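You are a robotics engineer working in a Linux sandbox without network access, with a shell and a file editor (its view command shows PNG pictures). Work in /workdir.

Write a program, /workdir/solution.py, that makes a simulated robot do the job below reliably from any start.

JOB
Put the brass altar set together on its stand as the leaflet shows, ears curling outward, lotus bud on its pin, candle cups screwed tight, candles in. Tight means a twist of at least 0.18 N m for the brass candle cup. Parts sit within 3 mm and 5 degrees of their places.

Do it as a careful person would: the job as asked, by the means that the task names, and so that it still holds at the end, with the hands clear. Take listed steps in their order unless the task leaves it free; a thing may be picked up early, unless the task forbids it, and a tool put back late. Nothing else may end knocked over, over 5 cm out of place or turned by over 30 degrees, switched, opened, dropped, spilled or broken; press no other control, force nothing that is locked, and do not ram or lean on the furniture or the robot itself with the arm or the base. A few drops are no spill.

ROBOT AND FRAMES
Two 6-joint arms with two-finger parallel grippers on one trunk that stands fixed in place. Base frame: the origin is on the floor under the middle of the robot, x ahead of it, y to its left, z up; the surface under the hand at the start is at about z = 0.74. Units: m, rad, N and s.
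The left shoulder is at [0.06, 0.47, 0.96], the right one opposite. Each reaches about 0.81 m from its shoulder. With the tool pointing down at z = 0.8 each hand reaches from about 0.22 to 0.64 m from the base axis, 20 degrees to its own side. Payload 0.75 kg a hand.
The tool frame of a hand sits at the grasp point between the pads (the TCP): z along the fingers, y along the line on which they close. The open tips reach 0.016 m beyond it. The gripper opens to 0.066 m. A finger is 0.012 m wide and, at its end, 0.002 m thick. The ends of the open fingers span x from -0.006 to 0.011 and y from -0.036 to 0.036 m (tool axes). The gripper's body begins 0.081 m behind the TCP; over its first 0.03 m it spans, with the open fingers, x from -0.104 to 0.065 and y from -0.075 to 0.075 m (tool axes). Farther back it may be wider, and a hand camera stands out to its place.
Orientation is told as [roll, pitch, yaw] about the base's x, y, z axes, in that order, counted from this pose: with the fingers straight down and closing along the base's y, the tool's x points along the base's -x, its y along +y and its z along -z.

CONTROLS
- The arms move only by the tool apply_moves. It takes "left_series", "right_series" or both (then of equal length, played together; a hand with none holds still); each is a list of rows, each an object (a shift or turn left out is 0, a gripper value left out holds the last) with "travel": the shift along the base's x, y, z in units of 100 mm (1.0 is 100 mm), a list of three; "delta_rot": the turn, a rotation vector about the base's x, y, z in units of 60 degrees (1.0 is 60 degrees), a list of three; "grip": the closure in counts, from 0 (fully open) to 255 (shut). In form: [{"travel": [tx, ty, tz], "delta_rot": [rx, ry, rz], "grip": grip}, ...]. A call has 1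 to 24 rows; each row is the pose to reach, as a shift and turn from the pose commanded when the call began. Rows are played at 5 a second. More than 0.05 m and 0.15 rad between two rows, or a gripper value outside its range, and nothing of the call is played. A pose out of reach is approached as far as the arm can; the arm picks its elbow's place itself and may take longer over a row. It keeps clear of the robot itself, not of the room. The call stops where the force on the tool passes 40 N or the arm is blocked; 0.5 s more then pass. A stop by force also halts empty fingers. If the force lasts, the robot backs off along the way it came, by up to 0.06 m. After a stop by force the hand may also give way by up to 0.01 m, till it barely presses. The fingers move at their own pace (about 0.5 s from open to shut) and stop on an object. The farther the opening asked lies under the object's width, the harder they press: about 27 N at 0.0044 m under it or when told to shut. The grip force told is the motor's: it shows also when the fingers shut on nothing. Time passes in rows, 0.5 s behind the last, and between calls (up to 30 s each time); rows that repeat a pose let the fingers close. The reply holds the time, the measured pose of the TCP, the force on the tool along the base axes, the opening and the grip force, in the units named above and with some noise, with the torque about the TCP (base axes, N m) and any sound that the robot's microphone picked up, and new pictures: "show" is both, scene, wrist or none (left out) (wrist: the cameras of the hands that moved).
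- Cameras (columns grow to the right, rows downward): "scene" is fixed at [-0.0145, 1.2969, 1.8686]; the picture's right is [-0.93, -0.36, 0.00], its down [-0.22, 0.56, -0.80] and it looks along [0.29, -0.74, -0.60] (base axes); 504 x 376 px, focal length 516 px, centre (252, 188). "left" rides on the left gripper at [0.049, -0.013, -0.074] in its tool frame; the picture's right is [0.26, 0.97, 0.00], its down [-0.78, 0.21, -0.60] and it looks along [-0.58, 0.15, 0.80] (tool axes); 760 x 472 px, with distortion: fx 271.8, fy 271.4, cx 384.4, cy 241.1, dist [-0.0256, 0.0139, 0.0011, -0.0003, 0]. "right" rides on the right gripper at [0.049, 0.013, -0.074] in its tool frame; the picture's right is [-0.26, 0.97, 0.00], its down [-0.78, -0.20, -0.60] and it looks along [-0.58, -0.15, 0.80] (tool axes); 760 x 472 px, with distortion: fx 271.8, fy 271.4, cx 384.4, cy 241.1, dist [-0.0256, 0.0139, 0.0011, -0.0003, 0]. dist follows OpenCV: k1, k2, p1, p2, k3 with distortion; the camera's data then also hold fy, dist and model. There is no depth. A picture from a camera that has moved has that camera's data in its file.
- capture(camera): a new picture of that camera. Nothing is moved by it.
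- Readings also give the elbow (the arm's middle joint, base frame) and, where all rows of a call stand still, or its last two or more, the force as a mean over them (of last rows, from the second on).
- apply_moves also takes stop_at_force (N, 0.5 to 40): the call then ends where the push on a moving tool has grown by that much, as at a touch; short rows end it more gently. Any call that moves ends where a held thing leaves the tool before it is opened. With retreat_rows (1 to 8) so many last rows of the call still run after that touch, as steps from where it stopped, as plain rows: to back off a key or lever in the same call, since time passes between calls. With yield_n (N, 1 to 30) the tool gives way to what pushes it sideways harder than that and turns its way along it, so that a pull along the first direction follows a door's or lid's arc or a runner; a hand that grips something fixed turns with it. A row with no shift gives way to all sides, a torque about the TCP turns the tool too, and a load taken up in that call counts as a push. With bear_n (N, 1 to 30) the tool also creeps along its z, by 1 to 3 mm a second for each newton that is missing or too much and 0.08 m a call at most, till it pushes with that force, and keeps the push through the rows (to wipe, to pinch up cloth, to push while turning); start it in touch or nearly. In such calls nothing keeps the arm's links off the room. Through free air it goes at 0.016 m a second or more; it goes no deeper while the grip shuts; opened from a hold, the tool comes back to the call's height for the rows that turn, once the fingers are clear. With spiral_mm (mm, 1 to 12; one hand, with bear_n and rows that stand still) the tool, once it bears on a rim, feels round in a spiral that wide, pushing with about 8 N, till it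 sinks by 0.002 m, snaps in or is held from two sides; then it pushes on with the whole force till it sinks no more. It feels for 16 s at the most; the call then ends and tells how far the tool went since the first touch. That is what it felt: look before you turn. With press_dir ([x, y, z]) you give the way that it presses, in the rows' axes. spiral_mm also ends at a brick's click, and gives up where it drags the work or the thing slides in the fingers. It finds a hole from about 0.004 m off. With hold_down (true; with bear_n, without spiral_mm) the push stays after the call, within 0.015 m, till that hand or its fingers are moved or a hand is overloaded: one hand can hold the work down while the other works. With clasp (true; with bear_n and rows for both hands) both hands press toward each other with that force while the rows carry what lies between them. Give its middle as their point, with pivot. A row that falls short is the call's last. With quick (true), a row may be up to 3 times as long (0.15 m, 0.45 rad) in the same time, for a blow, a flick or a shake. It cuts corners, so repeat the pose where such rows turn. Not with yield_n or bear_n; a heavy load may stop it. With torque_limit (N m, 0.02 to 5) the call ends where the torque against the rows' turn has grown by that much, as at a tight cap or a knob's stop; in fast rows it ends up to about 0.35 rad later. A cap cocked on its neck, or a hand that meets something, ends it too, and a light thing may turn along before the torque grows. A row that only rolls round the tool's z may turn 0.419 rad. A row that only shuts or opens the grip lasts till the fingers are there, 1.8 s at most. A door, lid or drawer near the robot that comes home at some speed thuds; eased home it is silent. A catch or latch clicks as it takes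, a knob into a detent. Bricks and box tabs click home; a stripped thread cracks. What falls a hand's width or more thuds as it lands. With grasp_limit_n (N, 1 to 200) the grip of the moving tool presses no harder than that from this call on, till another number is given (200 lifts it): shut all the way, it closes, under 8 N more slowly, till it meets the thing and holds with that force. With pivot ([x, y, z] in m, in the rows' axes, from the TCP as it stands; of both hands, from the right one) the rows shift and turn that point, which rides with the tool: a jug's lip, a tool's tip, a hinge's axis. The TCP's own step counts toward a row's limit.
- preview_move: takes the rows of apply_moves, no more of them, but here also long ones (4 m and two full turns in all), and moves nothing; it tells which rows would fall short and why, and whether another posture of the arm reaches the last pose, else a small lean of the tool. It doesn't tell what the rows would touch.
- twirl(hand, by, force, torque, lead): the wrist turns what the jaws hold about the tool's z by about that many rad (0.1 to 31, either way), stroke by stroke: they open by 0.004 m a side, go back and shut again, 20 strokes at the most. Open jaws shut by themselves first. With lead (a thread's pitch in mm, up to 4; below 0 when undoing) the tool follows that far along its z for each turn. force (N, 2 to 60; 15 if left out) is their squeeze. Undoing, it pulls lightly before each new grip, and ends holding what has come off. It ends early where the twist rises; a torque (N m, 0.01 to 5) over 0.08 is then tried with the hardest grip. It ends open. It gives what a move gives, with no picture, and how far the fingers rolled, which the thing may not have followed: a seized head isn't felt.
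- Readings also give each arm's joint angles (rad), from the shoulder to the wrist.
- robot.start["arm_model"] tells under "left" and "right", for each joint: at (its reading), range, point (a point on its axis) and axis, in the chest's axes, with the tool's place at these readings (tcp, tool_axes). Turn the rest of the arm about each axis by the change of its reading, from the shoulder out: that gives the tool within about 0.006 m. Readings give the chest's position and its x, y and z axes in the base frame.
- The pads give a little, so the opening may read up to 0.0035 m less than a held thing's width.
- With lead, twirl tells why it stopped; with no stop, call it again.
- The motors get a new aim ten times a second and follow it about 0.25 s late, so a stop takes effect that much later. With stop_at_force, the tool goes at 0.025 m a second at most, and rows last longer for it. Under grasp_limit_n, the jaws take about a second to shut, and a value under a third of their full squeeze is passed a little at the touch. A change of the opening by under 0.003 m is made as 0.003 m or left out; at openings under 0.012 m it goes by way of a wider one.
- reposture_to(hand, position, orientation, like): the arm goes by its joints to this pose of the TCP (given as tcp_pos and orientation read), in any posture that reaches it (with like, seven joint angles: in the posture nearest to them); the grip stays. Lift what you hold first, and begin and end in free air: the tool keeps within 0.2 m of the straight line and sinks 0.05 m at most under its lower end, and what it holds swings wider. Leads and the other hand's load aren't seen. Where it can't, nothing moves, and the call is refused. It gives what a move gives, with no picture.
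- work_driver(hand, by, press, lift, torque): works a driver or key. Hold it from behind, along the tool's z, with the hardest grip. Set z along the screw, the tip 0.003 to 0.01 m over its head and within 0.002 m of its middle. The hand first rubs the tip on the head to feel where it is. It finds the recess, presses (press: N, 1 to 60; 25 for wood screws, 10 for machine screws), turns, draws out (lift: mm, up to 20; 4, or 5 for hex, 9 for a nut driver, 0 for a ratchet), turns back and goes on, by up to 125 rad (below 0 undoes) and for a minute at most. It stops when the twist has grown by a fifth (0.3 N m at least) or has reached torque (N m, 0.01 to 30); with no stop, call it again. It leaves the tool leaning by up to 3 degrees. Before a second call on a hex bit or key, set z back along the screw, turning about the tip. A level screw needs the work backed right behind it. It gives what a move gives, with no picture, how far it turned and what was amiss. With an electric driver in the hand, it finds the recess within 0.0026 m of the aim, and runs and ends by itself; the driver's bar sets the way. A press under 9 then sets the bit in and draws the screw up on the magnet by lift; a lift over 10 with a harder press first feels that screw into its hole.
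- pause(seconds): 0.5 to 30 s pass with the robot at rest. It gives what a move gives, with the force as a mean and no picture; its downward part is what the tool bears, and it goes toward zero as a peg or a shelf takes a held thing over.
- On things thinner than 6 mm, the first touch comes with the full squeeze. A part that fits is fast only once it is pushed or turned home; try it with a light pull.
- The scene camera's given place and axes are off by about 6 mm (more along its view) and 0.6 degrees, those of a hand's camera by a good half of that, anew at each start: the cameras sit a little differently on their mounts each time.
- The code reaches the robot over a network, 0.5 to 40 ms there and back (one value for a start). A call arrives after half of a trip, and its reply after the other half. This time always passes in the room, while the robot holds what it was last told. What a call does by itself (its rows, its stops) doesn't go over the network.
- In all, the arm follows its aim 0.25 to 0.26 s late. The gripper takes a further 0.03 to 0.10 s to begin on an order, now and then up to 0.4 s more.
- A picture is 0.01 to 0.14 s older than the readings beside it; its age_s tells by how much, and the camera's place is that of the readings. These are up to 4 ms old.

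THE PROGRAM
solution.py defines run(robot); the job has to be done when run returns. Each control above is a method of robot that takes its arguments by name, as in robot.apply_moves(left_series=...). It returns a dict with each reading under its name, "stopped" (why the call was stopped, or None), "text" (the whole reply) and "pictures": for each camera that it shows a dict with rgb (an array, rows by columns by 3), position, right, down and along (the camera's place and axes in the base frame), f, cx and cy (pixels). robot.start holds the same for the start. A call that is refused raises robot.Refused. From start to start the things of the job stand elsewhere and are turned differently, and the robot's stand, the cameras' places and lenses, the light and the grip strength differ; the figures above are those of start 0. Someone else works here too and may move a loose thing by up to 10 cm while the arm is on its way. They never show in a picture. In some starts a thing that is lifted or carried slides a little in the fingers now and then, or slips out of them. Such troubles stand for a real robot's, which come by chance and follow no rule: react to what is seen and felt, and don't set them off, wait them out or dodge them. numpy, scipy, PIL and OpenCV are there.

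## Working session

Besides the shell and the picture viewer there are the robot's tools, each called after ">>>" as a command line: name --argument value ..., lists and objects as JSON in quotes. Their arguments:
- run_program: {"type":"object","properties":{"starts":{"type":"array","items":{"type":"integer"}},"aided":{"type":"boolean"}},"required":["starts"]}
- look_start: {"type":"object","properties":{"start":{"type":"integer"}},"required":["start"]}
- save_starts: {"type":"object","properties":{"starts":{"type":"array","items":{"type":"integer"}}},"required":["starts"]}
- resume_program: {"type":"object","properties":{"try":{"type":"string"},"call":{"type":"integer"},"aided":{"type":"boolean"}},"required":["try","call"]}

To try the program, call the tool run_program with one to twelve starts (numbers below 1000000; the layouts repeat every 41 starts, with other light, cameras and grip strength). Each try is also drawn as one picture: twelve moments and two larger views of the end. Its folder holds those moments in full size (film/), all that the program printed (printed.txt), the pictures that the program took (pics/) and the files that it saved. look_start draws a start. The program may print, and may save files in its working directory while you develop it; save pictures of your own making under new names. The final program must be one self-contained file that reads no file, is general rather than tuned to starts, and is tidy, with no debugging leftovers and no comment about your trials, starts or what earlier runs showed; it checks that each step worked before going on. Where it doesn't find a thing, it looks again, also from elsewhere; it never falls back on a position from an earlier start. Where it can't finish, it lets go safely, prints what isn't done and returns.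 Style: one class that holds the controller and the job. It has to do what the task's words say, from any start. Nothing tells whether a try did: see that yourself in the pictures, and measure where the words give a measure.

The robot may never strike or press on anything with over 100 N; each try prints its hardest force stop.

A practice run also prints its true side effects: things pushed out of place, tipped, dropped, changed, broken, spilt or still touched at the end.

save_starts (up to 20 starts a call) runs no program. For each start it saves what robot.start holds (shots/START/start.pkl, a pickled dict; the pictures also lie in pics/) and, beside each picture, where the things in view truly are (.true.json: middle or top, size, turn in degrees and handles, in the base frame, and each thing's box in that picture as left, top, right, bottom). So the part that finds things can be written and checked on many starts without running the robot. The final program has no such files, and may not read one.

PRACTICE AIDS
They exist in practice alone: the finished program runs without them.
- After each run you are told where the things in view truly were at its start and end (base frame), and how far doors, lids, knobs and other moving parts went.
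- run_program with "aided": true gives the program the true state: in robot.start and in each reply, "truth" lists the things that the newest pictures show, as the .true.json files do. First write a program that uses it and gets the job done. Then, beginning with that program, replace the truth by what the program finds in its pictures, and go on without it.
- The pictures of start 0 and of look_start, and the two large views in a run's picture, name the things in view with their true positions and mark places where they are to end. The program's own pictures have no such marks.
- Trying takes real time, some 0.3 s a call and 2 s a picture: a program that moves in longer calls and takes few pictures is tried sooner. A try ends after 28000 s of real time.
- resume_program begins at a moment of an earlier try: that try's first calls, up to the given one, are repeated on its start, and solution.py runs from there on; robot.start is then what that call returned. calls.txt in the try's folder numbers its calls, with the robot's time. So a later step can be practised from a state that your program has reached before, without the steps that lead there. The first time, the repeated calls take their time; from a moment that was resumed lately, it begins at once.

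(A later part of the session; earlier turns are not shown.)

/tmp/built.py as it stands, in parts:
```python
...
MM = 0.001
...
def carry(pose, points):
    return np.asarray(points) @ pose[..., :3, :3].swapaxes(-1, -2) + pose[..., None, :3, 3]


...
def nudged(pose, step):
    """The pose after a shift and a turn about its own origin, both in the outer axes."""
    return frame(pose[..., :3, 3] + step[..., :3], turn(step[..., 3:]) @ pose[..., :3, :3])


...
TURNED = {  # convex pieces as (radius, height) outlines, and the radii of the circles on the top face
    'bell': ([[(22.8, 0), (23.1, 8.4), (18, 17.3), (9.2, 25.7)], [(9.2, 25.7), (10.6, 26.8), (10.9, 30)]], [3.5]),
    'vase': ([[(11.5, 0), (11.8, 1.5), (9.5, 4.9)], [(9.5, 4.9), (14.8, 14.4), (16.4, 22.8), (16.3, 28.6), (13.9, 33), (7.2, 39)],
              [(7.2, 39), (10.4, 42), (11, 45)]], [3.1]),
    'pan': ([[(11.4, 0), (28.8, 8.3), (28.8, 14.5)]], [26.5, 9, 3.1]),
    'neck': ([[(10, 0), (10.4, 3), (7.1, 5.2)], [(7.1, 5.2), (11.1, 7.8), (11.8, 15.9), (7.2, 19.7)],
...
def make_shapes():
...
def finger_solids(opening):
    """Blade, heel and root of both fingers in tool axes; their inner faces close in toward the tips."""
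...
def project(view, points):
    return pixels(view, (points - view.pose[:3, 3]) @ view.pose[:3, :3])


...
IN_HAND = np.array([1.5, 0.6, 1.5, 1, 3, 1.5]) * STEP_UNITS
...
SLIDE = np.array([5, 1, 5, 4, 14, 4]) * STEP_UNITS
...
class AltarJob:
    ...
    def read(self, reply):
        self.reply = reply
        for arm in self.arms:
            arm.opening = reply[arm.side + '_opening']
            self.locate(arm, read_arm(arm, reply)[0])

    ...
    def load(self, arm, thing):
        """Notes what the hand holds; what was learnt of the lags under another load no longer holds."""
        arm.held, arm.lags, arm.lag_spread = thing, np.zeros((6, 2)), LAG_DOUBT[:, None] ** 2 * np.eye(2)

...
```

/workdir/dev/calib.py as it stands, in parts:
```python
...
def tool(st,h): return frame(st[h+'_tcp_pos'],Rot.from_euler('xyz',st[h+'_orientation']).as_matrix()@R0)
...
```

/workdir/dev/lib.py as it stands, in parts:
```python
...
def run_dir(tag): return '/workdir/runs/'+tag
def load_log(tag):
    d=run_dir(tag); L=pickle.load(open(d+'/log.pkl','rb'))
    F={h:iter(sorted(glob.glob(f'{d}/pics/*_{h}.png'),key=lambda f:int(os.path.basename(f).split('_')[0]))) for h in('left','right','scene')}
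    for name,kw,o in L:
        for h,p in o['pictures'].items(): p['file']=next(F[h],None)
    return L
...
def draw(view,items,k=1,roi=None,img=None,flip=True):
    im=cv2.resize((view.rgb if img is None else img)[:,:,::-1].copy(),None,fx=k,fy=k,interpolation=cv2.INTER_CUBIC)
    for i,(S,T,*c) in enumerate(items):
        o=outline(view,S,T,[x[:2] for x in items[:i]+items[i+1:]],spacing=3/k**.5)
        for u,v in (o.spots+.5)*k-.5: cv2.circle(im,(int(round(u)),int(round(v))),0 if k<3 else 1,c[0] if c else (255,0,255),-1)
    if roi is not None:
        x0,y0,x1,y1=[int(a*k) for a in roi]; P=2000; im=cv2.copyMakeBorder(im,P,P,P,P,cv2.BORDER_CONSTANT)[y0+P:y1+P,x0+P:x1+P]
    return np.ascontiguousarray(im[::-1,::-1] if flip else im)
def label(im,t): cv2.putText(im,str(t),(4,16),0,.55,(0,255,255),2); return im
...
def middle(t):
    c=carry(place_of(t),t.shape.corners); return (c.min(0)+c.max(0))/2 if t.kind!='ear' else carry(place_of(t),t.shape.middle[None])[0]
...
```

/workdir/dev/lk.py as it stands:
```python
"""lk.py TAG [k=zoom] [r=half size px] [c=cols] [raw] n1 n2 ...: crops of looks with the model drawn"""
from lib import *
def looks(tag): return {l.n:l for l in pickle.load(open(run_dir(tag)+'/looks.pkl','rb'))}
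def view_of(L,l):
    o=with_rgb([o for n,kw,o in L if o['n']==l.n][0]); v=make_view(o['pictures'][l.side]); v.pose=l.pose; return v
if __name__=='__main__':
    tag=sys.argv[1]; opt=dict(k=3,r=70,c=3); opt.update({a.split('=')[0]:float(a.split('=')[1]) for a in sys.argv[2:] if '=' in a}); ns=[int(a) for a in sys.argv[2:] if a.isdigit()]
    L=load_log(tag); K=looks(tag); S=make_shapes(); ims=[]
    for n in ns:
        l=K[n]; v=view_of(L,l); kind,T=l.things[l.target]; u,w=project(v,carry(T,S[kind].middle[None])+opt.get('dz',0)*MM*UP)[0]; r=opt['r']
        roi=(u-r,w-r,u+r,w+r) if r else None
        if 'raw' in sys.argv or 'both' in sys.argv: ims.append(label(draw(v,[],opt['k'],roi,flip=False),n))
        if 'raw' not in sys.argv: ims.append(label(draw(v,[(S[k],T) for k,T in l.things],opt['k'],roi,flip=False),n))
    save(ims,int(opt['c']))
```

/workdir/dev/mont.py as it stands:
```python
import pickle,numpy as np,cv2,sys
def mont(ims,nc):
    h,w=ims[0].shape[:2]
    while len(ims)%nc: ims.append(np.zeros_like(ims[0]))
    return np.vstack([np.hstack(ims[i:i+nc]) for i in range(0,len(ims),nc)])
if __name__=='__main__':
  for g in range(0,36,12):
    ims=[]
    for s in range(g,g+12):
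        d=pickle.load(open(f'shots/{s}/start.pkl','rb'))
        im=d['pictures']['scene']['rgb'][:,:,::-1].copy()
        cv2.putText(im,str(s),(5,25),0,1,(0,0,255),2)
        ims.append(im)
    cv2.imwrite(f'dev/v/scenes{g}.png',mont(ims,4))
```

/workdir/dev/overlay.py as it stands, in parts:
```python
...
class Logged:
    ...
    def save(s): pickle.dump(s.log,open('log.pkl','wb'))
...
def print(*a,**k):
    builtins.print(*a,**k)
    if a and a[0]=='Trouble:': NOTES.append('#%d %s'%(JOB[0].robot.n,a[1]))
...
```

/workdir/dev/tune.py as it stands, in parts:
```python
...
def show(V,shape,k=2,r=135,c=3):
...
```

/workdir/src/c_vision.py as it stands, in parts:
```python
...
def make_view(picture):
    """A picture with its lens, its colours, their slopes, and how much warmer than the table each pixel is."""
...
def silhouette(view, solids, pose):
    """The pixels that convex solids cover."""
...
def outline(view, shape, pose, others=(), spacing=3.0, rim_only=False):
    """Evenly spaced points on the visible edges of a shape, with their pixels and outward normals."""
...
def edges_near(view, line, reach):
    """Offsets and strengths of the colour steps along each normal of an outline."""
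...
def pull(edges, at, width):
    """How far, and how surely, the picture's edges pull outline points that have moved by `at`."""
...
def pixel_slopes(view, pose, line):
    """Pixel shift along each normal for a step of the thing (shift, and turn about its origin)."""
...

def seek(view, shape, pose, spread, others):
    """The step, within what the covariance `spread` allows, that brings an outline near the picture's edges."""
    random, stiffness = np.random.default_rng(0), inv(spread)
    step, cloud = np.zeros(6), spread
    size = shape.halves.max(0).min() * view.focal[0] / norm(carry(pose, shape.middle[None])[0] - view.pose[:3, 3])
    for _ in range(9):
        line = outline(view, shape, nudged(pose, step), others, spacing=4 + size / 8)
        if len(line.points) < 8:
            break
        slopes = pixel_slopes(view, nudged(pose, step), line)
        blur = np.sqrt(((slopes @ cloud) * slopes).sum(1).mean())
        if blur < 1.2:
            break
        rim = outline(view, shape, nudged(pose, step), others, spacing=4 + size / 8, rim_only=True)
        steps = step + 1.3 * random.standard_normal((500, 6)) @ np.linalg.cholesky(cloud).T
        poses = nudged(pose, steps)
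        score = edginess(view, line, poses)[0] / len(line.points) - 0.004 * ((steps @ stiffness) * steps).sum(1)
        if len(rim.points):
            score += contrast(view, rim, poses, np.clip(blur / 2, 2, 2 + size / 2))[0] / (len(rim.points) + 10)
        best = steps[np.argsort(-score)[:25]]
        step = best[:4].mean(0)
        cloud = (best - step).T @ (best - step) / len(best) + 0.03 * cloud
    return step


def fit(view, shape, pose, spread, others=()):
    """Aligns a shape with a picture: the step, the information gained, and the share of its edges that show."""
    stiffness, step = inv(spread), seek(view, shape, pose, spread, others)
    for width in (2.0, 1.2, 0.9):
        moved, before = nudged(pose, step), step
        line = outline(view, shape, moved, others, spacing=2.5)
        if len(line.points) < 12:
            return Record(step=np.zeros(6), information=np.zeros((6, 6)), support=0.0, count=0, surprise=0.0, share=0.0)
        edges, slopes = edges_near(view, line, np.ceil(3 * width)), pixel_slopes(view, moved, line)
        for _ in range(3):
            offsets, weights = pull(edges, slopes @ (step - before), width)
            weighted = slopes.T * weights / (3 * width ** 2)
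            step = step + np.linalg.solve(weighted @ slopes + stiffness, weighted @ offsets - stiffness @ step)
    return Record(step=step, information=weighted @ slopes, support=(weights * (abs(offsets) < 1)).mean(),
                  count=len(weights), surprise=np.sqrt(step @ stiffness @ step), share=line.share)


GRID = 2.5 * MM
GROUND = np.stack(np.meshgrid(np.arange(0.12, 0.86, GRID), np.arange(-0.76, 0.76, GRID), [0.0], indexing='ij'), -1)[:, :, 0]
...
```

```bash
cd /workdir && cat src/b_shapes.py src/d_grasps.py; cat dev/lib.py; cat dev/t46.py
```

```text
# ---------------------------------------------------------------- shapes of the parts (mm, origin under the middle)

TURNED = {  # convex pieces as (radius, height) outlines, and the radii of the circles on the top face
    'bell': ([[(22.8, 0), (23.1, 8.4), (18, 17.3), (9.2, 25.7)], [(9.2, 25.7), (10.6, 26.8), (10.9, 30)]], [3.5]),
    'vase': ([[(11.5, 0), (11.8, 1.5), (9.5, 4.9)], [(9.5, 4.9), (14.8, 14.4), (16.4, 22.8), (16.3, 28.6), (13.9, 33), (7.2, 39)],
              [(7.2, 39), (10.4, 42), (11, 45)]], [3.1]),
    'pan': ([[(11.4, 0), (28.8, 8.3), (28.8, 14.5)]], [26.5, 9, 3.1]),
    'neck': ([[(10, 0), (10.4, 3), (7.1, 5.2)], [(7.1, 5.2), (11.1, 7.8), (11.8, 15.9), (7.2, 19.7)],
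              [(7.2, 19.7), (10.4, 21), (10.4, 24)]], [3]),
    'cup': ([[(12.2, 0), (13.1, 1.4), (13, 28)], [(13, 28), (15.6, 33.1), (15.5, 34)]], [8.1]),
    'bud': ([[(9.8, 0), (10.3, 1), (8.2, 3.4)],
             [(8.2, 3.4), (11.4, 8.2), (12.6, 16), (11.4, 23.6), (5.6, 32), (0.8, 37)]], []),
    'candle': ([[(6.5, 0), (6.5, 57.4), (3, 63)]], []),
}
ROD_SPAN, ROD_TOP, FOOT_TOP, PLATE_TOP = 135, 161, 36, 38.8
SOCKET_SPAN, SOCKET_TOP, POT_TOP = 48.6, 62, 74
SLOTS, CANDLE_HOLES, CANDLE_SEAT, HOLDER_TOP = (12, 67.7), (-38, -82), 4, 20
THREADED = ('bell', 'vase', 'pan', 'neck')
EAR_OUTER = [(-5.3, 0), (-3.6, 11.6), (2.5, 23.6), (12, 32.9), (22, 38.9)]
EAR_INNER = [(5.4, 0), (7.4, 12.1), (12.6, 23.8), (18.5, 29.3), (23.8, 34.5)]
SIGNS = list(itertools.product((-1, 1), repeat=2))


def ring(radius, z, x=0, y=0, count=28):
    angles = np.arange(count) * 2 * np.pi / count
    return np.c_[x + radius * np.cos(angles), y + radius * np.sin(angles), np.full(count, float(z))]


def lathe(outline, x=0, y=0, count=28):
    return np.vstack([ring(radius, z, x, y, count) for radius, z in outline])


def oblong(a, b, z, x=0, y=0):
    return np.array([[x - a, y - b, z], [x + a, y - b, z], [x + a, y + b, z], [x - a, y + b, z]], float)


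def block(levels, x=0, y=0):
    """A stack of oblongs, each (half length, half width, height) and, if its corners are cut, by how much."""
    return np.vstack([oblong(a - i, b - j, z, x, y) for a, b, z, *cut in levels
                      for i, j in ([(0, *cut), (*cut, 0)] if cut else [(0, 0)])])


def prism(points, half_width):
    return np.array([[x, y, z] for x, z in points for y in (-half_width, half_width)], float)


def make_shape(solids, marks=(), rim_only=False):
    """Edges, faces and bounding primitives of a union of convex solids, with flat loops drawn on it."""
    solids = [np.asarray(solid, float) * MM for solid in solids]
    hulls = [ConvexHull(solid) for solid in solids]
    planes = [hull.equations[np.unique(hull.equations.round(5), axis=0, return_index=True)[1]] for hull in hulls]
    ends, normals = [], []
    for solid, hull in zip(solids, hulls):
        face, corner = np.nonzero(hull.neighbors > np.arange(len(hull.neighbors))[:, None])
        pairs = solid[hull.simplices[face[:, None], (corner[:, None] + [1, 2]) % 3]]
        sides = hull.equations[np.c_[face, hull.neighbors[face, corner]], :3]
        probes = pairs.mean(1, keepdims=True) + (0.4 * sides - 0.3 * sides[:, ::-1]) * MM
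        buried = np.any([(probes @ plane[:, :3].T + plane[:, 3]).max(-1) < 0 for plane in planes], (0, 2))
        keep = ((sides[:, 0] * sides[:, 1]).sum(1) < 0.9999) & ~buried
        ends.append(pairs[keep])
        normals.append(sides[keep])
    sharp = [(sides[:, 0] * sides[:, 1]).sum(1) < 0.65 for sides in normals]
    for loop in marks:
        ends.append(np.stack([loop, np.roll(loop, -1, 0)], 1) * MM)
        normals.append(np.tile(UP, (len(loop), 2, 1)))
        sharp.append(np.ones(len(loop), bool))
    low, high = np.array([s.min(0) for s in solids]), np.array([s.max(0) for s in solids])
    centres, halves, middle = (low + high) / 2, (high - low) / 2, (low.min(0) + high.max(0)) / 2
    turned = [norm((s - c)[:, :2], axis=1).max() < 1.01 * h[:2].min() for s, c, h in zip(solids, centres, halves)]
    corners = np.vstack(solids)
    return Record(solids=solids, corners=corners, planes=np.vstack(planes),
                  first=np.cumsum([0] + [len(p) for p in planes[:-1]]), ends=np.vstack(ends),
                  normals=np.vstack(normals), sharp=np.concatenate(sharp), rim_only=rim_only,
                  centres=centres, halves=halves, rounding=halves[:, 0] * turned,
                  middle=middle, radius=norm(corners - middle, axis=1).max())


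def make_shapes():
    shapes = {}
    for kind, (pieces, circles) in TURNED.items():
        top = pieces[-1][-1][1]
        shapes[kind] = make_shape([lathe(piece, count=36) for piece in pieces], [ring(r, top) for r in circles])
    rods = (-ROD_SPAN, ROD_SPAN)
    shapes['stand'] = make_shape(
        [block([(183.8 - inset, 63.9 - inset, z, 1.5)
                for inset, z in ((0.9, 7.7), (0, 9.7), (0, 22.2), (0.4, 23.7), (1.5, 24.8), (3, 25.2))]),
         block([(50.7, 38, 25.2), (50.7, 38, 28.5)]), block([(46, 32, 28.5), (46, 32, PLATE_TOP)])]
        + [lathe([(34, 25.2), (34, 29.7), (26.2, FOOT_TOP)], x, count=40) for x in rods]
        + [lathe([(2.9, FOOT_TOP), (2.9, ROD_TOP)], x, count=16) for x in rods],
        [ring(5.6, PLATE_TOP, 28 * i, 16 * j, 16) for i, j in SIGNS])
    shapes['holder'] = make_shape([block([(100, 22, 0), (100, 22, 20)])], [oblong(4, 7.2, 20, x) for x in SLOTS])
    shapes['pot'] = make_shape(
        [block([(40, 26, 47), (40, 26, POT_TOP)]), block([(35.2, 22, 25.8, 3.6), (41.5, 28, 37.6, 5.8), (42, 27.9, 48.1, 5.8)])]
        + [block([(41, 0.7, 71), (41, 0.7, 73.8)], 0, 26.5 * i) for i in (-1, 1)]
        + [block([(9.8, 10.7, 45), (9.8, 10.7, SOCKET_TOP)], 47 * i) for i in (-1, 1)]
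        + [lathe(piece, 28 * i, 16 * j, 12) for i, j in SIGNS
           for piece in ([(3.6, 0), (4.4, 9.6)], [(4.4, 9.6), (6.6, 21.5), (7.3, 25.8)])],
        [oblong(36.1, 21.7, POT_TOP)] + [oblong(4.5, 6.4, SOCKET_TOP, SOCKET_SPAN * i) for i in (-1, 1)])
    shapes['lid'] = make_shape(
        [block([(35.2, 19.8, 0), (35.2, 19.8, 6.5)]),
         block([(39.5, 26.6, 6, 5.2), (39.5, 26.6, 11.1, 5.2), (33.8, 21.3, 20, 4.5), (22.4, 14.5, 27, 5.3), (9.5, 9.5, 30.4, 2)]),
         lathe([(10.7, 27), (10.7, 39.4)]), lathe([(2.6, 39.4), (2.6, 48.5), (2, 50.3)], count=12)])
    shapes['ear'] = make_shape(
        [block([(3, 4.9, -14.5), (3.8, 6, -11.9), (3.8, 6, 0)]), prism(ring(4.8, 0, 25.9, 38.4, 16)[:, :2], 8)]
        + [prism(EAR_OUTER[i:i + 2] + EAR_INNER[i:i + 2], 7.7) for i in range(4)])
    return shapes


def finger_solids(opening):
    """Blade, heel and root of both fingers in tool axes; their inner faces close in toward the tips."""
    def slab(points):
        return np.array([[x, opening / MM / 2 + 0.099 * (15 - z) + side * thick, z]
                         for x, z, thick in points for side in (0, 1)])
    blade = slab([(-2.6, 15.3, 1.8), (7.1, 15.3, 1.8), (16.1, -30.5, 17.6), (19.5, -44, 19.7), (-26.9, -51.6, 20)])
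    heel = slab([(x, z, 19.7) for x, z, _ in ring(9.6, 0, 16.5, -50, 16)])
    root = slab([(-26.9, -51.6, 19.7), (16.9, -51.6, 19.7), (16.9, -81, 21), (-22.4, -81, 21)])
    return [solid * [1, side, 1] for solid in (blade, heel, root) for side in (1, -1)]


def distance_to(shape, points):
    """Distance of points, given in the shape's axes, from the boxes and cylinders round its pieces."""
    beyond = abs(points[..., None, :] - shape.centres) - shape.halves
    flat = np.maximum(beyond[..., :2] + shape.rounding[:, None], 0)
    side = np.hypot(flat[..., 0], flat[..., 1]) - shape.rounding
    return np.hypot(np.maximum(side, 0), np.maximum(beyond[..., 2], 0)).min(-1)


def rests(kind):
    """The poses, but for their place, in which a part is laid out on the table."""
    if kind == 'ear':
        ways = frame(8 * MM * UP, euler('X', np.array([90, -90]) * DEG))
        return (upright(0, 0, TABLE, np.arange(0, 360, 12) * DEG)[:, None] @ ways).reshape(-1, 4, 4)
    return upright(0, 0, TABLE, np.arange(0, 180, 180 if kind in TURNED else 6 if kind == 'holder' else 12) * DEG)


# ---------------------------------------------------------------- grasps and the room that a hand needs

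ORDER = ('bell', 'vase', 'pan', 'neck', 'cup', 'pot', 'ear', 'lid', 'bud', 'candle')
STACK = {'bell': 36, 'vase': 66, 'pan': 111, 'neck': 126, 'cup': 150}
POT_SEAT, LID_RIM, KNOB_TOP, PIN_TOP, EAR_PEG, CUP_TOP, CUP_DEPTH = 30, 7, 39.4, 50, 14.5, 34, 18
WEIGHTS = dict(zip(ORDER, (2.9, 1.9, 1.9, 0.6, 1.1, 5.3, 0.7, 2.5, 0.9, 0.1)))
ROUND_GRIPS = {  # height of the TCP over the part's foot and the part's width (mm), and the squeeze (N)
    'bell': (21, 46, 200), 'vase': (33, 34, 200), 'pan': (21.5, 58, 200), 'neck': (21, 24, 200), 'cup': (22, 31, 200),
    'bud': (24, 27, 200), 'candle': (50, 13, 14), 'lid': (51, 22, 200)}
BACK_OFF, LIFT, HOVER = 55 * MM, 45 * MM, 20 * MM
UNFIT, RELAY_COST, TIGHT, OPEN, ROUNDS, STEPS = 100.0, 7.0, 0.18, 0.066, 9, 36
PARK = np.array([0, -15, 100, 0, 75, 0]) * DEG
TOUR = (  # the left tool's place, tilt, inward heading and roll for each picture of the table; mirrored for the right
    (0.37, 0.17, 1, -20, -20, -10), (0.33, 0.24, 1, -15, 30, 0), (0.39, 0.28, 1, -25, 40, -10),
    (0.35, 0.21, 1, -25, 80, -10), (0.48, 0.27, 1, -20, 70, 10), (0.48, 0.25, 1, -25, 90, -30),
    (0.44, 0.40, 1, -15, 60, -30), (0.40, 0.28, 1.02, 25, 55, 0))
STEP_UNITS = np.repeat([MM, DEG], 3)
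IN_HAND = np.array([1.5, 0.6, 1.5, 1, 3, 1.5]) * STEP_UNITS
CREEP = np.array([0.5, 0.2, 0.5, 0.3, 1.5, 0.3]) * STEP_UNITS
SLIDE = np.array([5, 1, 5, 4, 14, 4]) * STEP_UNITS
SEARCH = np.array([(x, y, 0, 0, 0, yaw) for x, y, yaw in (
    (0, 0, 0), (0, 0, 0), (0, 0, 4), (0, 0, -4), (1.5, 0, 0), (-1.5, 0, 0), (0, 1.5, 0), (0, -1.5, 0))]) * STEP_UNITS


def pad_grasp(point, closing, approach, pad=(2, 0, 9.5)):
    """The tool pose that lays a point of the pads, given in mm, on a point of a part."""
    axes = np.c_[np.cross(closing, approach), closing, approach]
    return frame((point - axes @ pad) * MM, axes)


def make_grasps(kind):
    """Tool poses in the part's frame, with the part's width, the squeeze and a dislike for each."""
    grasps = []
    if kind in ROUND_GRIPS:
        height, width, squeeze = ROUND_GRIPS[kind]
        tilts = np.array([0, 12, 22, 30, 37, 44, 51, 58] + [68, 78] * (kind == 'candle')) * DEG
        for tilt, heading in itertools.product(tilts, np.arange(0, 180, 15 if kind == 'lid' else 180) * DEG):
            ahead = 7 * np.sin(tilt) - 2 * np.cos(tilt)
            pose = upright(0, 0, 0, heading) @ frame(np.array([-ahead, 0, height]) * MM, pointing(tilt, 0))
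            grasps.append((pose, width, squeeze, (tilt - 40 * DEG) ** 2))
    elif kind == 'pot':
        for tilt in np.arange(-40, 41, 10) * DEG:
            _, closing, approach = pointing(tilt, 0).T
            grasps.append((pad_grasp(np.array([0, 0, 57]), closing, approach, (2, 0, 12)), 55, 200, tilt ** 2))
        for tilt, side in itertools.product(np.arange(0, 41, 10) * DEG, (-1, 1)):
            _, closing, approach = pointing(tilt, side * np.pi / 2).T
            point = np.array([46.6, side * 10 * np.sin(tilt), 55 + 7 * np.sin(tilt)])
            grasps.append((pad_grasp(point, closing, approach, (2, 0, 12)), 21, 200, 2.5))
    else:
        normal, along, side = euler('Y', 23 * DEG)[:, 0], euler('Y', 23 * DEG)[:, 2], np.array([0, 1, 0])
        for sign, angle in itertools.product((-1, 1), np.arange(-105, 106, 15) * DEG):
            approach = np.sin(angle) * side - np.cos(angle) * along
            inset = np.sign(angle) * 4.5 * abs(np.sin(2 * angle))
            grasps.append((pad_grasp(np.array([4.8, -inset, 18.1]), sign * normal, approach), 11, 200, 0.3))
            if abs(angle) < 70 * DEG:
                approach = pointing(angle, 0)[:, 2]
                grasps.append((pad_grasp(np.array([4.8, 0, 18.1]), sign * side, approach), 16, 200, 0.3 * angle ** 2))
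    poses, widths, squeezes, dislikes = map(np.array, zip(*grasps))
    yaws = np.arange(0, 360, 7.5 if kind in TURNED else 360 if kind == 'ear' else 180) * DEG
    return Record(poses=poses, widths=widths * MM, squeezes=squeezes, dislikes=dislikes, turns=upright(0, 0, 0, yaws))


def hand_spheres():
    """Spheres that fill the shut hand: centres, radii, and the side to which each moves as the hand opens."""
    spheres = []
    for z, side in itertools.product((14.5, 10, 5, 0, -7, -15, -25, -37, -51, -68), (-1, 1)):
        radius = min(1.2 + 0.17 * (15 - z), 10)
        low, high = max(-4 - 0.34 * (15 - z), -27) + radius, min(9 + 0.22 * (15 - z), 25) - radius
        spheres += [(x, side * (radius + 0.099 * (15 - z)), z, radius, side) for x in np.linspace(low, high, 3)]
    spheres += [(0, y, -98, 24, 0) for y in (-56, -28, 0, 28, 56)]
    spheres += [(x, y, z, radius, 0) for y in (-12, 12)
                for x, z, radius in ((48, -92, 24), (24, -100, 24), (-40, -112, 25), (-80, -113, 28))]
    spheres += [(0, 0, z, 45, 0) for z in (-135, -170, -205)]
    spheres = np.array(spheres, float)
    return Record(centres=spheres[:, :3] * MM, radii=spheres[:, 3] * MM, sides=spheres[:, 4])


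HAND = hand_spheres()


def arm_spheres(arm, q, openings):
    """Centres and radii of spheres on the hand and the forearm."""
    tools = true_pose(arm, q)
    centres = HAND.centres + np.multiply.outer(np.multiply.outer(openings, HAND.sides), [0, 0.5, 0])
    wrist = tools[..., :3, 3] - arm.hand * tools[..., :3, 2]
    fore = euler('ZY', q[..., 0], q[..., 1] + q[..., 2])[..., 2]
    forearm = wrist[..., None, :] - fore[..., None, :] * np.array([0.05, 0.1, 0.16])[:, None]
    return np.concatenate([carry(tools, centres), forearm], -2), np.r_[HAND.radii, [0.04] * 3]


def clearances(centres, radii, obstacles, far=0.03):
    """For each obstacle, the least distance of each set of spheres from it, up to `far`."""
    gaps = []
    for shape, pose in obstacles:
        points = (centres - pose[:3, 3]) @ pose[:3, :3]
        low, high = shape.corners.min(0), shape.corners.max(0)
        near = (abs(points - (low + high) / 2) < (high - low) / 2 + radii[:, None] + far).all(-1)
        distance = np.full(near.shape, np.inf)
        distance[near] = distance_to(shape, points[near])
        gaps.append(np.minimum((distance - radii).min(-1), far))
    return np.array(gaps)


def strain(arm, q):
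    """How awkward joint paths (paths, waypoints, joints) are for straight moves; UNFIT where they can't be done."""
    bend, pitch = q[..., 2] - arm.crank, abs(q[..., 4])
    margin = np.minimum(q - arm.limits[0], arm.limits[1] - q).min(-1)
    unfit = ((bend < 16 * DEG) | (bend > 150 * DEG) | (pitch < 12 * DEG) | (margin < 1.2 * DEG)).any(-1)
    unfit |= (abs(np.diff(q[..., 3::2], axis=-2)) > 55 * DEG).any((-2, -1))
    cost = (np.maximum(50 * DEG - bend, 0) / (25 * DEG)) ** 2 + (np.maximum(bend - 120 * DEG, 0) / (20 * DEG)) ** 2
    cost += (np.maximum(30 * DEG - pitch, 0) / (14 * DEG)) ** 2 + 0.1 * (q[..., 3] ** 2 + q[..., 5] ** 2)
    cost += (np.maximum(8 * DEG - margin, 0) / (7 * DEG)) ** 2
    return np.where(unfit, UNFIT, cost.max(-1))


def handling_path(tools, away, rise):
    """The waypoints of a grasp or a release: along `away` while empty, straight up and down while loaded."""
    empty = [shifted(tools, share * BACK_OFF * away) for share in (1, 0.45, 0)]
    return np.stack(empty + [shifted(tools, share * rise * UP) for share in (0.3, 0.65, 1)], -3)


def open_for(width):
    return np.minimum(width + 16 * MM, OPEN)
import pickle,time,glob,sys,os
from mont import mont
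def load_src():
    return ''.join(open(f).read() for f in sorted(glob.glob('/workdir/src/[a-z]_*.py')))
open('/tmp/built.py','w').write(load_src())
exec(compile(load_src(),'/tmp/built.py','exec'))
np.set_printoptions(suppress=True,precision=2,linewidth=190)
def run_dir(tag): return '/workdir/runs/'+tag
def load_log(tag):
    d=run_dir(tag); L=pickle.load(open(d+'/log.pkl','rb'))
    F={h:iter(sorted(glob.glob(f'{d}/pics/*_{h}.png'),key=lambda f:int(os.path.basename(f).split('_')[0]))) for h in('left','right','scene')}
    for name,kw,o in L:
        for h,p in o['pictures'].items(): p['file']=next(F[h],None)
    return L
def with_rgb(o):
    for p in o['pictures'].values():
        if 'rgb' not in p: p['rgb']=cv2.imread(p['file'])[:,:,::-1].copy()
    return o
def draw(view,items,k=1,roi=None,img=None,flip=True):
    im=cv2.resize((view.rgb if img is None else img)[:,:,::-1].copy(),None,fx=k,fy=k,interpolation=cv2.INTER_CUBIC)
    for i,(S,T,*c) in enumerate(items):
        o=outline(view,S,T,[x[:2] for x in items[:i]+items[i+1:]],spacing=3/k**.5)
        for u,v in (o.spots+.5)*k-.5: cv2.circle(im,(int(round(u)),int(round(v))),0 if k<3 else 1,c[0] if c else (255,0,255),-1)
    if roi is not None:
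        x0,y0,x1,y1=[int(a*k) for a in roi]; P=2000; im=cv2.copyMakeBorder(im,P,P,P,P,cv2.BORDER_CONSTANT)[y0+P:y1+P,x0+P:x1+P]
    return np.ascontiguousarray(im[::-1,::-1] if flip else im)
def label(im,t): cv2.putText(im,str(t),(4,16),0,.55,(0,255,255),2); return im
def save(ims,nc,name='a'): cv2.imwrite(f'/workdir/dev/v/{name}.png',mont(list(ims),nc))
class Fake:
    def __init__(s,start): s.start=start
def survey_views(tag):
    L=load_log(tag); job=AltarJob(Fake(with_rgb(L[0][2]))); views=[]; truth={}
    for n,kw,o in L:
        job.read(with_rgb(o))
        for a in job.arms:
            if a.side in o['pictures']: views.append(job.take_view(a))
        for t in o.get('truth',[]): truth[tuple(t['centre'])]=t
    return job,views,list(truth.values())
TAGS=['012_start%d'%i for i in(0,1,2,4,8,10,22,36)]
NM=dict(bell='bell',vase='vase',pan='pan',neck='neck',cup='cup',bud='bud',pot='pot',lid='lid',ear='ear',candle='altar candle')
def middle(t):
    c=carry(place_of(t),t.shape.corners); return (c.min(0)+c.max(0))/2 if t.kind!='ear' else carry(place_of(t),t.shape.middle[None])[0]
def compare(job,truth):
    P=[]
    for t in truth:
        k=[k for k,v in NM.items() if v in t['name']]
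        c=[x for x in job.things if k and x.kind==k[0]]
        if k: 
            if not c: print('   MISSING',t); continue
            x=min(c,key=lambda x:norm(middle(x)-t['centre'])); P.append((k[0],middle(x)[:2],np.array(t['centre'][:2])))
    A=np.array([p[1] for p in P]); B=np.array([p[2] for p in P]); ok=np.array([p[0]!='ear' for p in P])&(norm(A-B,axis=1)<.02)
    a,b=A[ok].mean(0),B[ok].mean(0); u,v=A[ok]-a,B[ok]-b; th=np.arctan2((u[:,0]*v[:,1]-u[:,1]*v[:,0]).sum(),(u*v).sum()); sc=(norm(v)/norm(u))
    e=((A-a)@euler('Z',th)[:2,:2].T*sc+b-B)*1e3
    print('   shift',(a-b)*1e3,'turn %.2f scale %.4f'%(np.degrees(th),sc),' '.join('%s%.1f'%(p[0][:2],x) for p,x in zip(P,norm(e,axis=1))))
from lk import *
import lib
S=make_shapes()
def masked(L,l):
    v=view_of(L,l); c=silhouette(v,[s*MM for s in finger_solids(l.opening)],l.tool); v.free=cv2.erode(1-c,np.ones((7,7)),borderValue=0).astype(np.float32); return v
for tag,ns in(('025_start1',(880,882,953,955,963,972,1007,1014)),('024_start1',(982,984,993,1008,1048))):
    L=load_log(tag); K=looks(tag); O={o['n']:o for _,_,o in L}
    for n in ns:
        l=K[n]; v=masked(L,l); T=l.things[l.target][1]; A=np.kron(np.eye(2),l.tool[:3,:3]); out=[]
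        t=min([t for t in O[n]['truth'] if 'ear' in t['name']],key=lambda t:norm(t['centre']-T[:3,3]))
        for g,rim in((0,True),(0,False),(.1,True),(.1,False),(.18,False)):
            lib.GRAZING=g; S['ear'].rim_only=rim; P=T
            for it in range(2): f=fit(v,S['ear'],P,A@np.diag((IN_HAND*np.array([1,1,1,2,1,2]))**2)@A.T); P=nudged(P,f.step)
            out.append('%.2f y%.1f t%.1f'%(f.support,np.degrees(np.arctan2(P[1,0],P[0,0])),np.degrees(np.arccos(P[2,2]))))
        print(n,'true',t['yaw'],t['tilt'],' | '.join(out))
```

```bash
cd /workdir && ls runs | tr '\n' ' '; cat > dev/t50.py <<'EOF'
"""collect target looks for robustness tests of fit"""
from lk import *
S=make_shapes(); cases=[]
for tag in sorted(os.listdir('/workdir/runs')):
    if not os.path.exists(run_dir(tag)+'/looks.pkl') or int(tag[:3])<20: continue
    L=load_log(tag); K=looks(tag); O={o['n']:o for _,_,o in L}
    for n,l in K.items():
        if l.target<0 or not hasattr(l,'tool'): continue
        kind,T=l.things[l.target]; p=O[n]['pictures'][l.side]
        held=O[n][l.side+'_finger_force']>5
        cases.append(Record(tag=tag,n=n,l=l,pic=p,kind=kind,held=held))
import collections
print(collections.Counter((c.kind,c.held) for c in cases))
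pickle.dump(cases,open('/tmp/cases.pkl','wb'))
EOF
cd dev && python3 t50.py
```

```text
002_start1 004_start0 005_start0 006_start0 007_start0 008_start0 009_start0 010_start0 011_start0 011_start8 012_start0 012_start1 012_start10 012_start2 012_start22 012_start36 012_start4 012_start8 013_start1 014_start1 015_start1 016_start1 017_start1 018_start1 019_start1 020_start1 021_start1 022_start1 023_start1 024_start1 025_start1 026_start1 028_start4 Counter({('ear', True): 37, ('cup', False): 31, ('ear', False): 31, ('pot', False): 16, ('cup', True): 15, ('lid', False): 12, ('pot', True): 9, ('pan', True): 9, ('bell', True): 8, ('vase', True): 8, ('bud', False): 7, ('candle', False): 6, ('candle', True): 6, ('bell', False): 6, ('vase', False): 6, ('pan', False): 5, ('lid', True): 3, ('bud', True): 3})
```

```bash
cd /workdir && python3 - <<'EOF'
import re
p='src/c_vision.py'; s=open(p).read()
old=s[s.index("def fit(view"):s.index("GRID = 2.5")]
new='''def align(view, shape, pose, spread, others, step):
    """Draws a shape's edges onto the picture's: the step, the information gained, and the share of edges that show."""
    stiffness = inv(spread)
    for width in (2.0, 1.2, 0.9):
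        moved, before = nudged(pose, step), step
        line = outline(view, shape, moved, others, spacing=2.5)
        if len(line.points) < 12:
            return Record(step=np.zeros(6), information=np.zeros((6, 6)), support=0.0, count=0, surprise=0.0, share=0.0)
        edges, slopes = edges_near(view, line, np.ceil(3 * width)), pixel_slopes(view, moved, line)
        for _ in range(3):
            offsets, weights = pull(edges, slopes @ (step - before), width)
            weighted = slopes.T * weights / (3 * width ** 2)
            step = step + np.linalg.solve(weighted @ slopes + stiffness, weighted @ offsets - stiffness @ step)
    return Record(step=step, information=weighted @ slopes, support=(weights * (abs(offsets) < 1)).mean(),
                  count=len(weights), surprise=np.sqrt(step @ stiffness @ step), share=line.share)


def fit(view, shape, pose, spread, others=(), tries=1):
    """The best alignment of a shape with a picture, from where it is thought to be and from some searches round it."""
    starts = [np.zeros(6)] + [seek(view, shape, pose, spread, others, seed) for seed in range(tries)]
    fits = [align(view, shape, pose, spread, others, start) for start in starts]
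    count = np.median([found.count for found in fits])
    return max(fits, key=lambda found: found.support * min(found.count / (count + 1), 1) - 0.003 * found.surprise ** 2)


'''
s=s.replace(old,new).replace("def seek(view, shape, pose, spread, others):","def seek(view, shape, pose, spread, others, seed):").replace("np.random.default_rng(0), inv(spread)","np.random.default_rng(seed), inv(spread)")
open(p,'w').write(s)
EOF
cat > dev/t51.py <<'EOF'
from lk import *
import lib,collections
S=make_shapes(); cases=pickle.load(open('/tmp/cases.pkl','rb'))
def masked(c):
    p=dict(c.pic); p['rgb']=cv2.imread(p['file'])[:,:,::-1].copy(); v=make_view(p); l=c.l; v.pose=l.pose
    k=silhouette(v,[s*MM for s in finger_solids(l.opening)],l.tool); v.free=cv2.erode(1-k,np.ones((7,7)),borderValue=0).astype(np.float32); return v
def prior(c,sd):
    A=np.kron(np.eye(2),c.l.tool[:3,:3]); return A@np.diag(sd**2)@A.T
def err(kind,A,B):
    if kind in TURNED:
        ax=np.array([[0,0,0],[0,0,S[kind].corners[:,2].max()]]); return max(norm(carry(A,ax)-carry(B,ax),axis=1).max(),norm(A[:3,2]-B[:3,2])*S[kind].radius)*1e3
    return norm(carry(A,S[kind].corners)-carry(B,S[kind].corners),axis=1).max()*1e3
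if __name__=='__main__':
    seen=collections.Counter(); out=[]
    for c in cases:
        if not c.held or c.tag[:3] in('020','021','022','023','024'): continue
        if seen[c.kind]>=(9 if c.kind=='pan' else 4): continue
        seen[c.kind]+=1
        v=masked(c); l=c.l; T=l.things[l.target][1]; oth=[(S[k],P) for i,(k,P) in enumerate(l.things) if i!=l.target]
        f=fit(v,S[c.kind],T,prior(c,SLIDE),oth,12); B=nudged(T,f.step); f2=fit(v,S[c.kind],B,prior(c,IN_HAND),oth,6); B=nudged(B,f2.step)
        print(c.tag,c.n,c.kind,'sup %.2f %.2f n%d'%(f.support,f2.support,f2.count),'moved %.1f'%err(c.kind,T,B),flush=True)
        c.best=B; c.sup=f2.support; out.append(c)
    pickle.dump(out,open('/tmp/cases2.pkl','wb'))
EOF
cd dev && time python3 t51.py
```

```text
025_start1 834 pot sup 0.47 0.47 n628 moved 0.2
025_start1 841 pot sup 0.47 0.47 n634 moved 0.7
025_start1 843 pot sup 0.47 0.47 n631 moved 0.1
025_start1 874 ear sup 0.68 0.70 n91 moved 0.6
025_start1 880 ear sup 0.59 0.58 n93 moved 1.9
025_start1 882 ear sup 0.64 0.65 n92 moved 2.1
025_start1 913 ear sup 0.66 0.66 n157 moved 0.4
026_start1 991 lid sup 0.65 0.65 n237 moved 0.1
026_start1 996 lid sup 0.58 0.58 n238 moved 0.1
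026_start1 998 lid sup 0.61 0.60 n238 moved 0.1
026_start1 1026 bud sup 0.59 0.57 n98 moved 1.5
026_start1 1029 bud sup 0.57 0.57 n99 moved 1.4
026_start1 1031 bud sup 0.54 0.54 n101 moved 0.6
026_start1 1061 candle sup 0.67 0.68 n81 moved 0.7
026_start1 1065 candle sup 0.70 0.72 n81 moved 0.3
026_start1 1067 candle sup 0.69 0.69 n83 moved 0.4
026_start1 1098 candle sup 0.74 0.73 n108 moved 2.3
028_start4 55 bell sup 0.59 0.61 n143 moved 0.2
028_start4 60 bell sup 0.67 0.68 n142 moved 0.4
028_start4 62 bell sup 0.68 0.68 n141 moved 0.2
028_start4 89 bell sup 0.68 0.68 n139 moved 1.7
028_start4 172 vase sup 0.58 0.57 n194 moved 0.1
028_start4 176 vase sup 0.62 0.62 n195 moved 0.1
028_start4 178 vase sup 0.62 0.62 n195 moved 0.0
028_start4 201 vase sup 0.49 0.49 n181 moved 1.0
028_start4 273 pan sup 0.53 0.52 n409 moved 0.0
028_start4 276 pan sup 0.55 0.55 n407 moved 0.1
028_start4 278 pan sup 0.54 0.54 n408 moved 0.0
028_start4 296 pan sup 0.57 0.56 n381 moved 1.5
028_start4 316 pan sup 0.42 0.43 n421 moved 1.0
028_start4 321 pan sup 0.42 0.42 n429 moved 4.8
028_start4 323 pan sup 0.41 0.41 n430 moved 5.3
028_start4 331 pan sup 0.30 0.33 n204 moved 7.3
028_start4 333 pan sup 0.33 0.35 n200 moved 7.3
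real	0m34.393s
user	0m36.409s
sys	0m0.192s
```

```bash
cd /workdir/dev && cat > t52.py <<'EOF'
from t51 import *
C=pickle.load(open('/tmp/cases2.pkl','rb')); ims=[]
for c in C:
    if c.n in map(int,sys.argv[1:]):
        v=masked(c); u,w=project(v,carry(c.best,S[c.kind].middle[None]))[0]; r=110
        ims.append(label(draw(v,[(S[c.kind],c.best)],3,(u-r,w-r*.7,u+r,w+r*.7),flip=False),'%d %.2f'%(c.n,c.sup)))
save(ims,3)
EOF
python3 t52.py 273 278 316 321 323 331 && echo ok
```

```text
ok
```

View /workdir/dev/v/a.png

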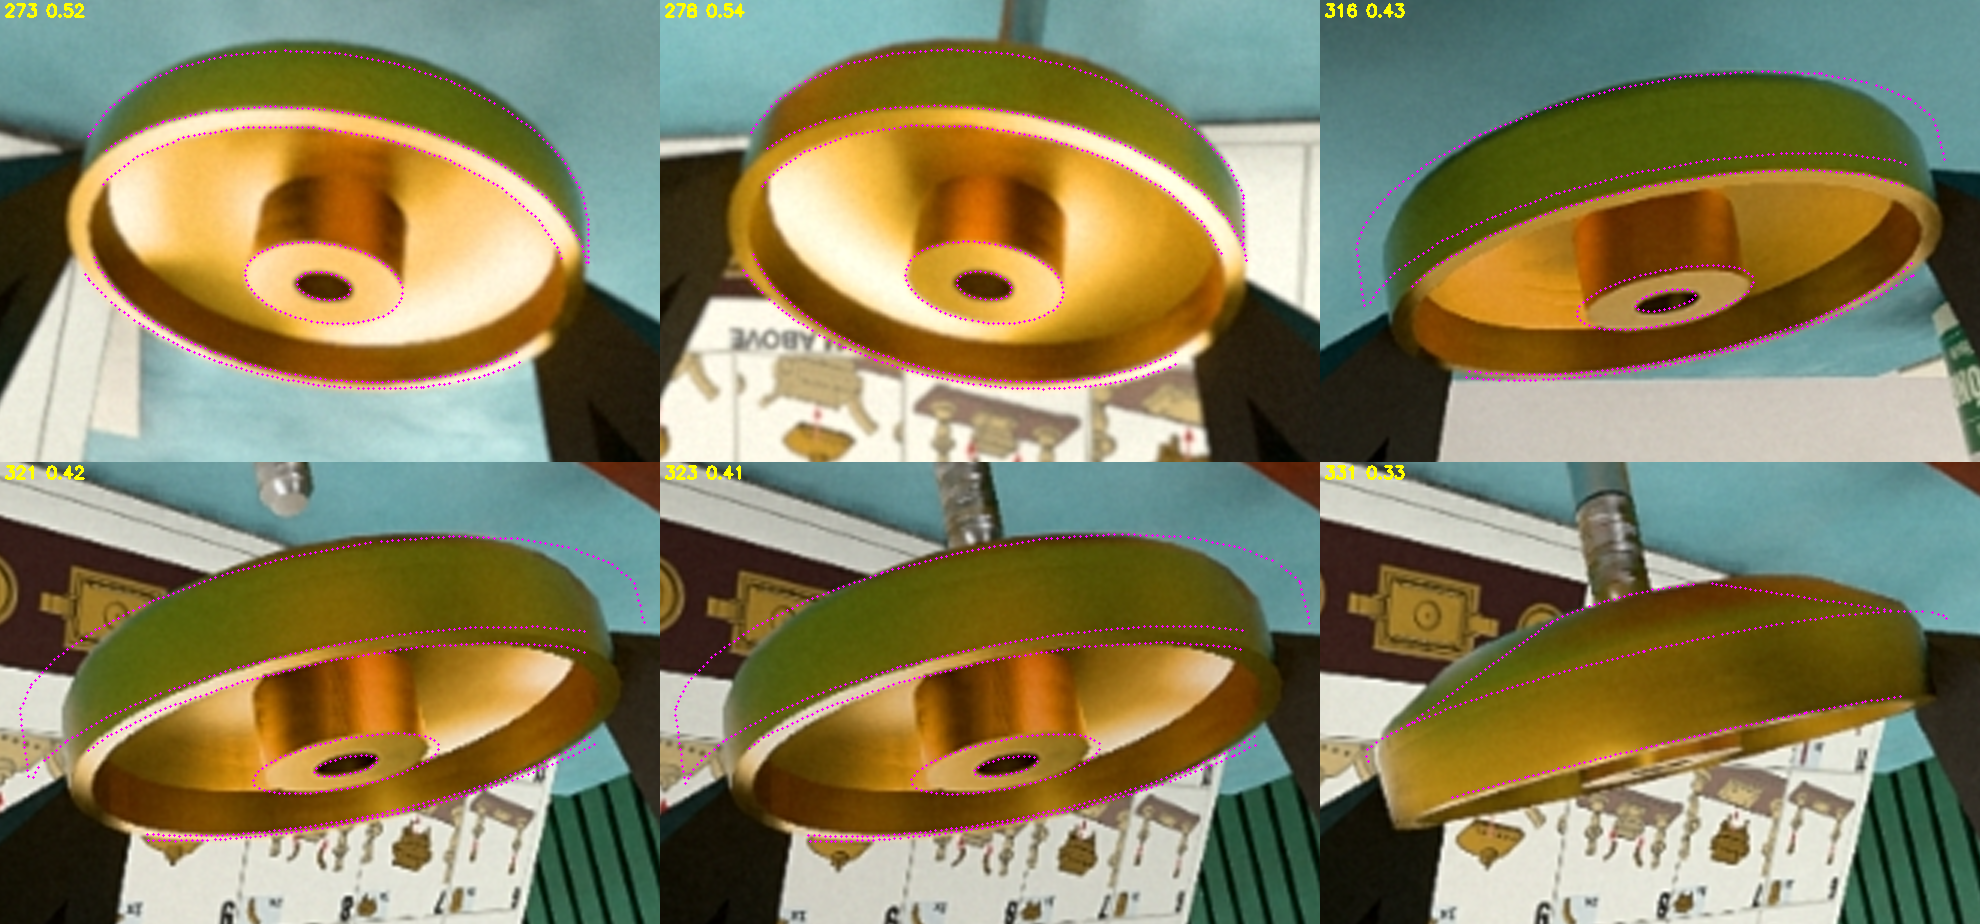

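```bash
cd /workdir/dev && cat tune.py; python3 - <<'EOF'
import json,glob
f=sorted(glob.glob('/workdir/shots/0/**/*scene*.true.json',recursive=True)); print(f)
d=json.load(open(f[0])); 
for t in (d if isinstance(d,list) else d.get('things',d)): print({k:v for k,v in t.items() if k not in('box',)})
EOF
```

```text
from lk import *
def gather(kind,tags):
    V=[]
    for tag,ns in tags:
        L=load_log(tag); K=looks(tag); S=make_shapes()
        for n,l in K.items():
            if l.things[l.target][0]==kind and (ns is None or n in ns):
                v=view_of(L,l); cov=silhouette(v,[s*MM for s in finger_solids(l.opening)],l.tool); v.free=cv2.erode(1-cov,np.ones((7,7)),borderValue=0).astype(np.float32)
                v.T=v.T0=l.things[l.target][1]; v.n=n; v.others=[(S[k],T) for i,(k,T) in enumerate(l.things) if i!=l.target and norm(T[:3,3]-v.T[:3,3])<.2]; V.append(v)
    return V
def score(V,shape,w):
    tot=cnt=0
    for v in V:
        line=outline(v,shape,v.T,v.others,2.5)
        if len(line.points)<8: continue
        off,st=edges_near(v,line,3); e=(st*np.exp(-.5*(off/w)**2)).max(1); tot+=e.sum(); cnt+=len(e)
    return (tot-.25*cnt)/1000
def refit(V,shape,sd=doubt(.8,.8,.4,.4)):
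    out=[]
    for v in V:
        f=fit(v,shape,v.T0,np.diag(sd**2),v.others); v.T=nudged(v.T0,f.step); out.append(f.support)
    return np.array(out)
def tune(V,make,P,fixed=(),steps=(.8,.8,.4,.4,.2,.2)):
    P=dict(P); print(refit(V,make(Record(**P))))
    for st in steps:
        w=max(.8,st*2); best=score(V,make(Record(**P)),w)
        for k in P:
            if k in fixed: continue
            for d in (st,-st):
                moved=False
                for _ in range(4):
                    Q=dict(P,**{k:P[k]+d})
                    try: s=score(V,make(Record(**Q)),w)
                    except Exception: break
                    if s>best+2e-4: best,P,moved=s,Q,True
                    else: break
                if moved: break
        print(st,round(best,3),refit(V,make(Record(**P))),flush=True)
    print({k:round(float(x),1) for k,x in P.items()}); return P
def show(V,shape,k=2,r=135,c=3):
    ims=[]
    for v in V:
        u,w=project(v,carry(v.T,shape.middle[None]))[0]
        im=cv2.resize(v.rgb[:,:,::-1].copy(),None,fx=k,fy=k,interpolation=cv2.INTER_CUBIC)
        for a,b in (outline(v,shape,v.T,v.others,spacing=2.5).spots+.5)*k-.5: cv2.circle(im,(int(round(a)),int(round(b))),1,(255,0,255),-1)
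        im=cv2.copyMakeBorder(im,*[2000]*4,cv2.BORDER_CONSTANT); x,y=int((u-r)*k)+2000,int((w-r)*k)+2000
        ims.append(label(im[y:y+int(2*r*k),x:x+int(2*r*k)].copy(),v.n))
    save(ims,c)
['/workdir/shots/0/pics/000_scene.true.json']
{'name': 'brass bell piece', 'centre': [0.353, 0.228, 0.755], 'size': [0.046, 0.046, 0.03], 'yaw': -74.0, 'tilt': 0, 'foot_top_z': [0.74, 0.77]}
{'name': 'brass vase piece', 'centre': [0.646, -0.092, 0.763], 'size': [0.034, 0.034, 0.045], 'yaw': -54.0, 'tilt': 0, 'foot_top_z': [0.74, 0.785]}
{'name': 'brass drip pan', 'centre': [0.6, 0.219, 0.747], 'size': [0.058, 0.058, 0.015], 'yaw': 90.0, 'tilt': 0, 'foot_top_z': [0.74, 0.755]}
{'name': 'brass neck piece', 'centre': [0.459, 0.185, 0.752], 'size': [0.024, 0.024, 0.024], 'yaw': -142.0, 'tilt': 0, 'foot_top_z': [0.74, 0.764]}
{'name': 'red altar candle', 'centre': [0.401, -0.297, 0.775], 'size': [0.013, 0.013, 0.063], 'yaw': -97.0, 'tilt': 0, 'foot_top_z': [0.744, 0.807]}
{'name': 'brass censer ear', 'centre': [0.498, -0.296, 0.748], 'size': [0.036, 0.016, 0.059], 'yaw': -154.0, 'tilt': 90, 'foot_top_z': [0.74, 0.756]}
{'name': 'brass bell piece', 'centre': [0.587, -0.522, 0.755], 'size': [0.046, 0.046, 0.03], 'yaw': 46.0, 'tilt': 0, 'foot_top_z': [0.74, 0.77]}
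{'name': 'brass vase piece', 'centre': [0.348, 0.143, 0.763], 'size': [0.034, 0.034, 0.045], 'yaw': 39.0, 'tilt': 0, 'foot_top_z': [0.74, 0.785]}
{'name': 'brass drip pan', 'centre': [0.556, -0.422, 0.747], 'size': [0.058, 0.058, 0.015], 'yaw': 161.0, 'tilt': 0, 'foot_top_z': [0.74, 0.755]}
{'name': 'brass neck piece', 'centre': [0.628, -0.273, 0.752], 'size': [0.024, 0.024, 0.024], 'yaw': 147.0, 'tilt': 0, 'foot_top_z': [0.74, 0.764]}
{'name': 'red altar candle', 'centre': [0.396, -0.341, 0.775], 'size': [0.013, 0.013, 0.063], 'yaw': -97.0, 'tilt': 0, 'foot_top_z': [0.744, 0.807]}
{'name': 'brass censer ear', 'centre': [0.382, -0.46, 0.774], 'size': [0.036, 0.016, 0.059], 'yaw': -97.0, 'tilt': 3, 'foot_top_z': [0.744, 0.804]}
{'name': 'brass censer pot', 'centre': [0.374, 0.052, 0.777], 'size': [0.114, 0.056, 0.074], 'yaw': -167.0, 'tilt': 0, 'foot_top_z': [0.74, 0.814]}
{'name': 'brass censer lid', 'centre': [0.359, -0.05, 0.765], 'size': [0.08, 0.054, 0.05], 'yaw': -147.0, 'tilt': 0, 'foot_top_z': [0.74, 0.79]}
{'name': 'brass lotus bud', 'centre': [0.402, -0.176, 0.758], 'size': [0.027, 0.027, 0.037], 'yaw': 36.0, 'tilt': 0, 'foot_top_z': [0.74, 0.777]}
{'name': 'brass candle cup', 'centre': [0.401, 0.386, 0.757], 'size': [0.029, 0.029, 0.034], 'yaw': 57.0, 'tilt': 0, 'foot_top_z': [0.74, 0.774]}
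```

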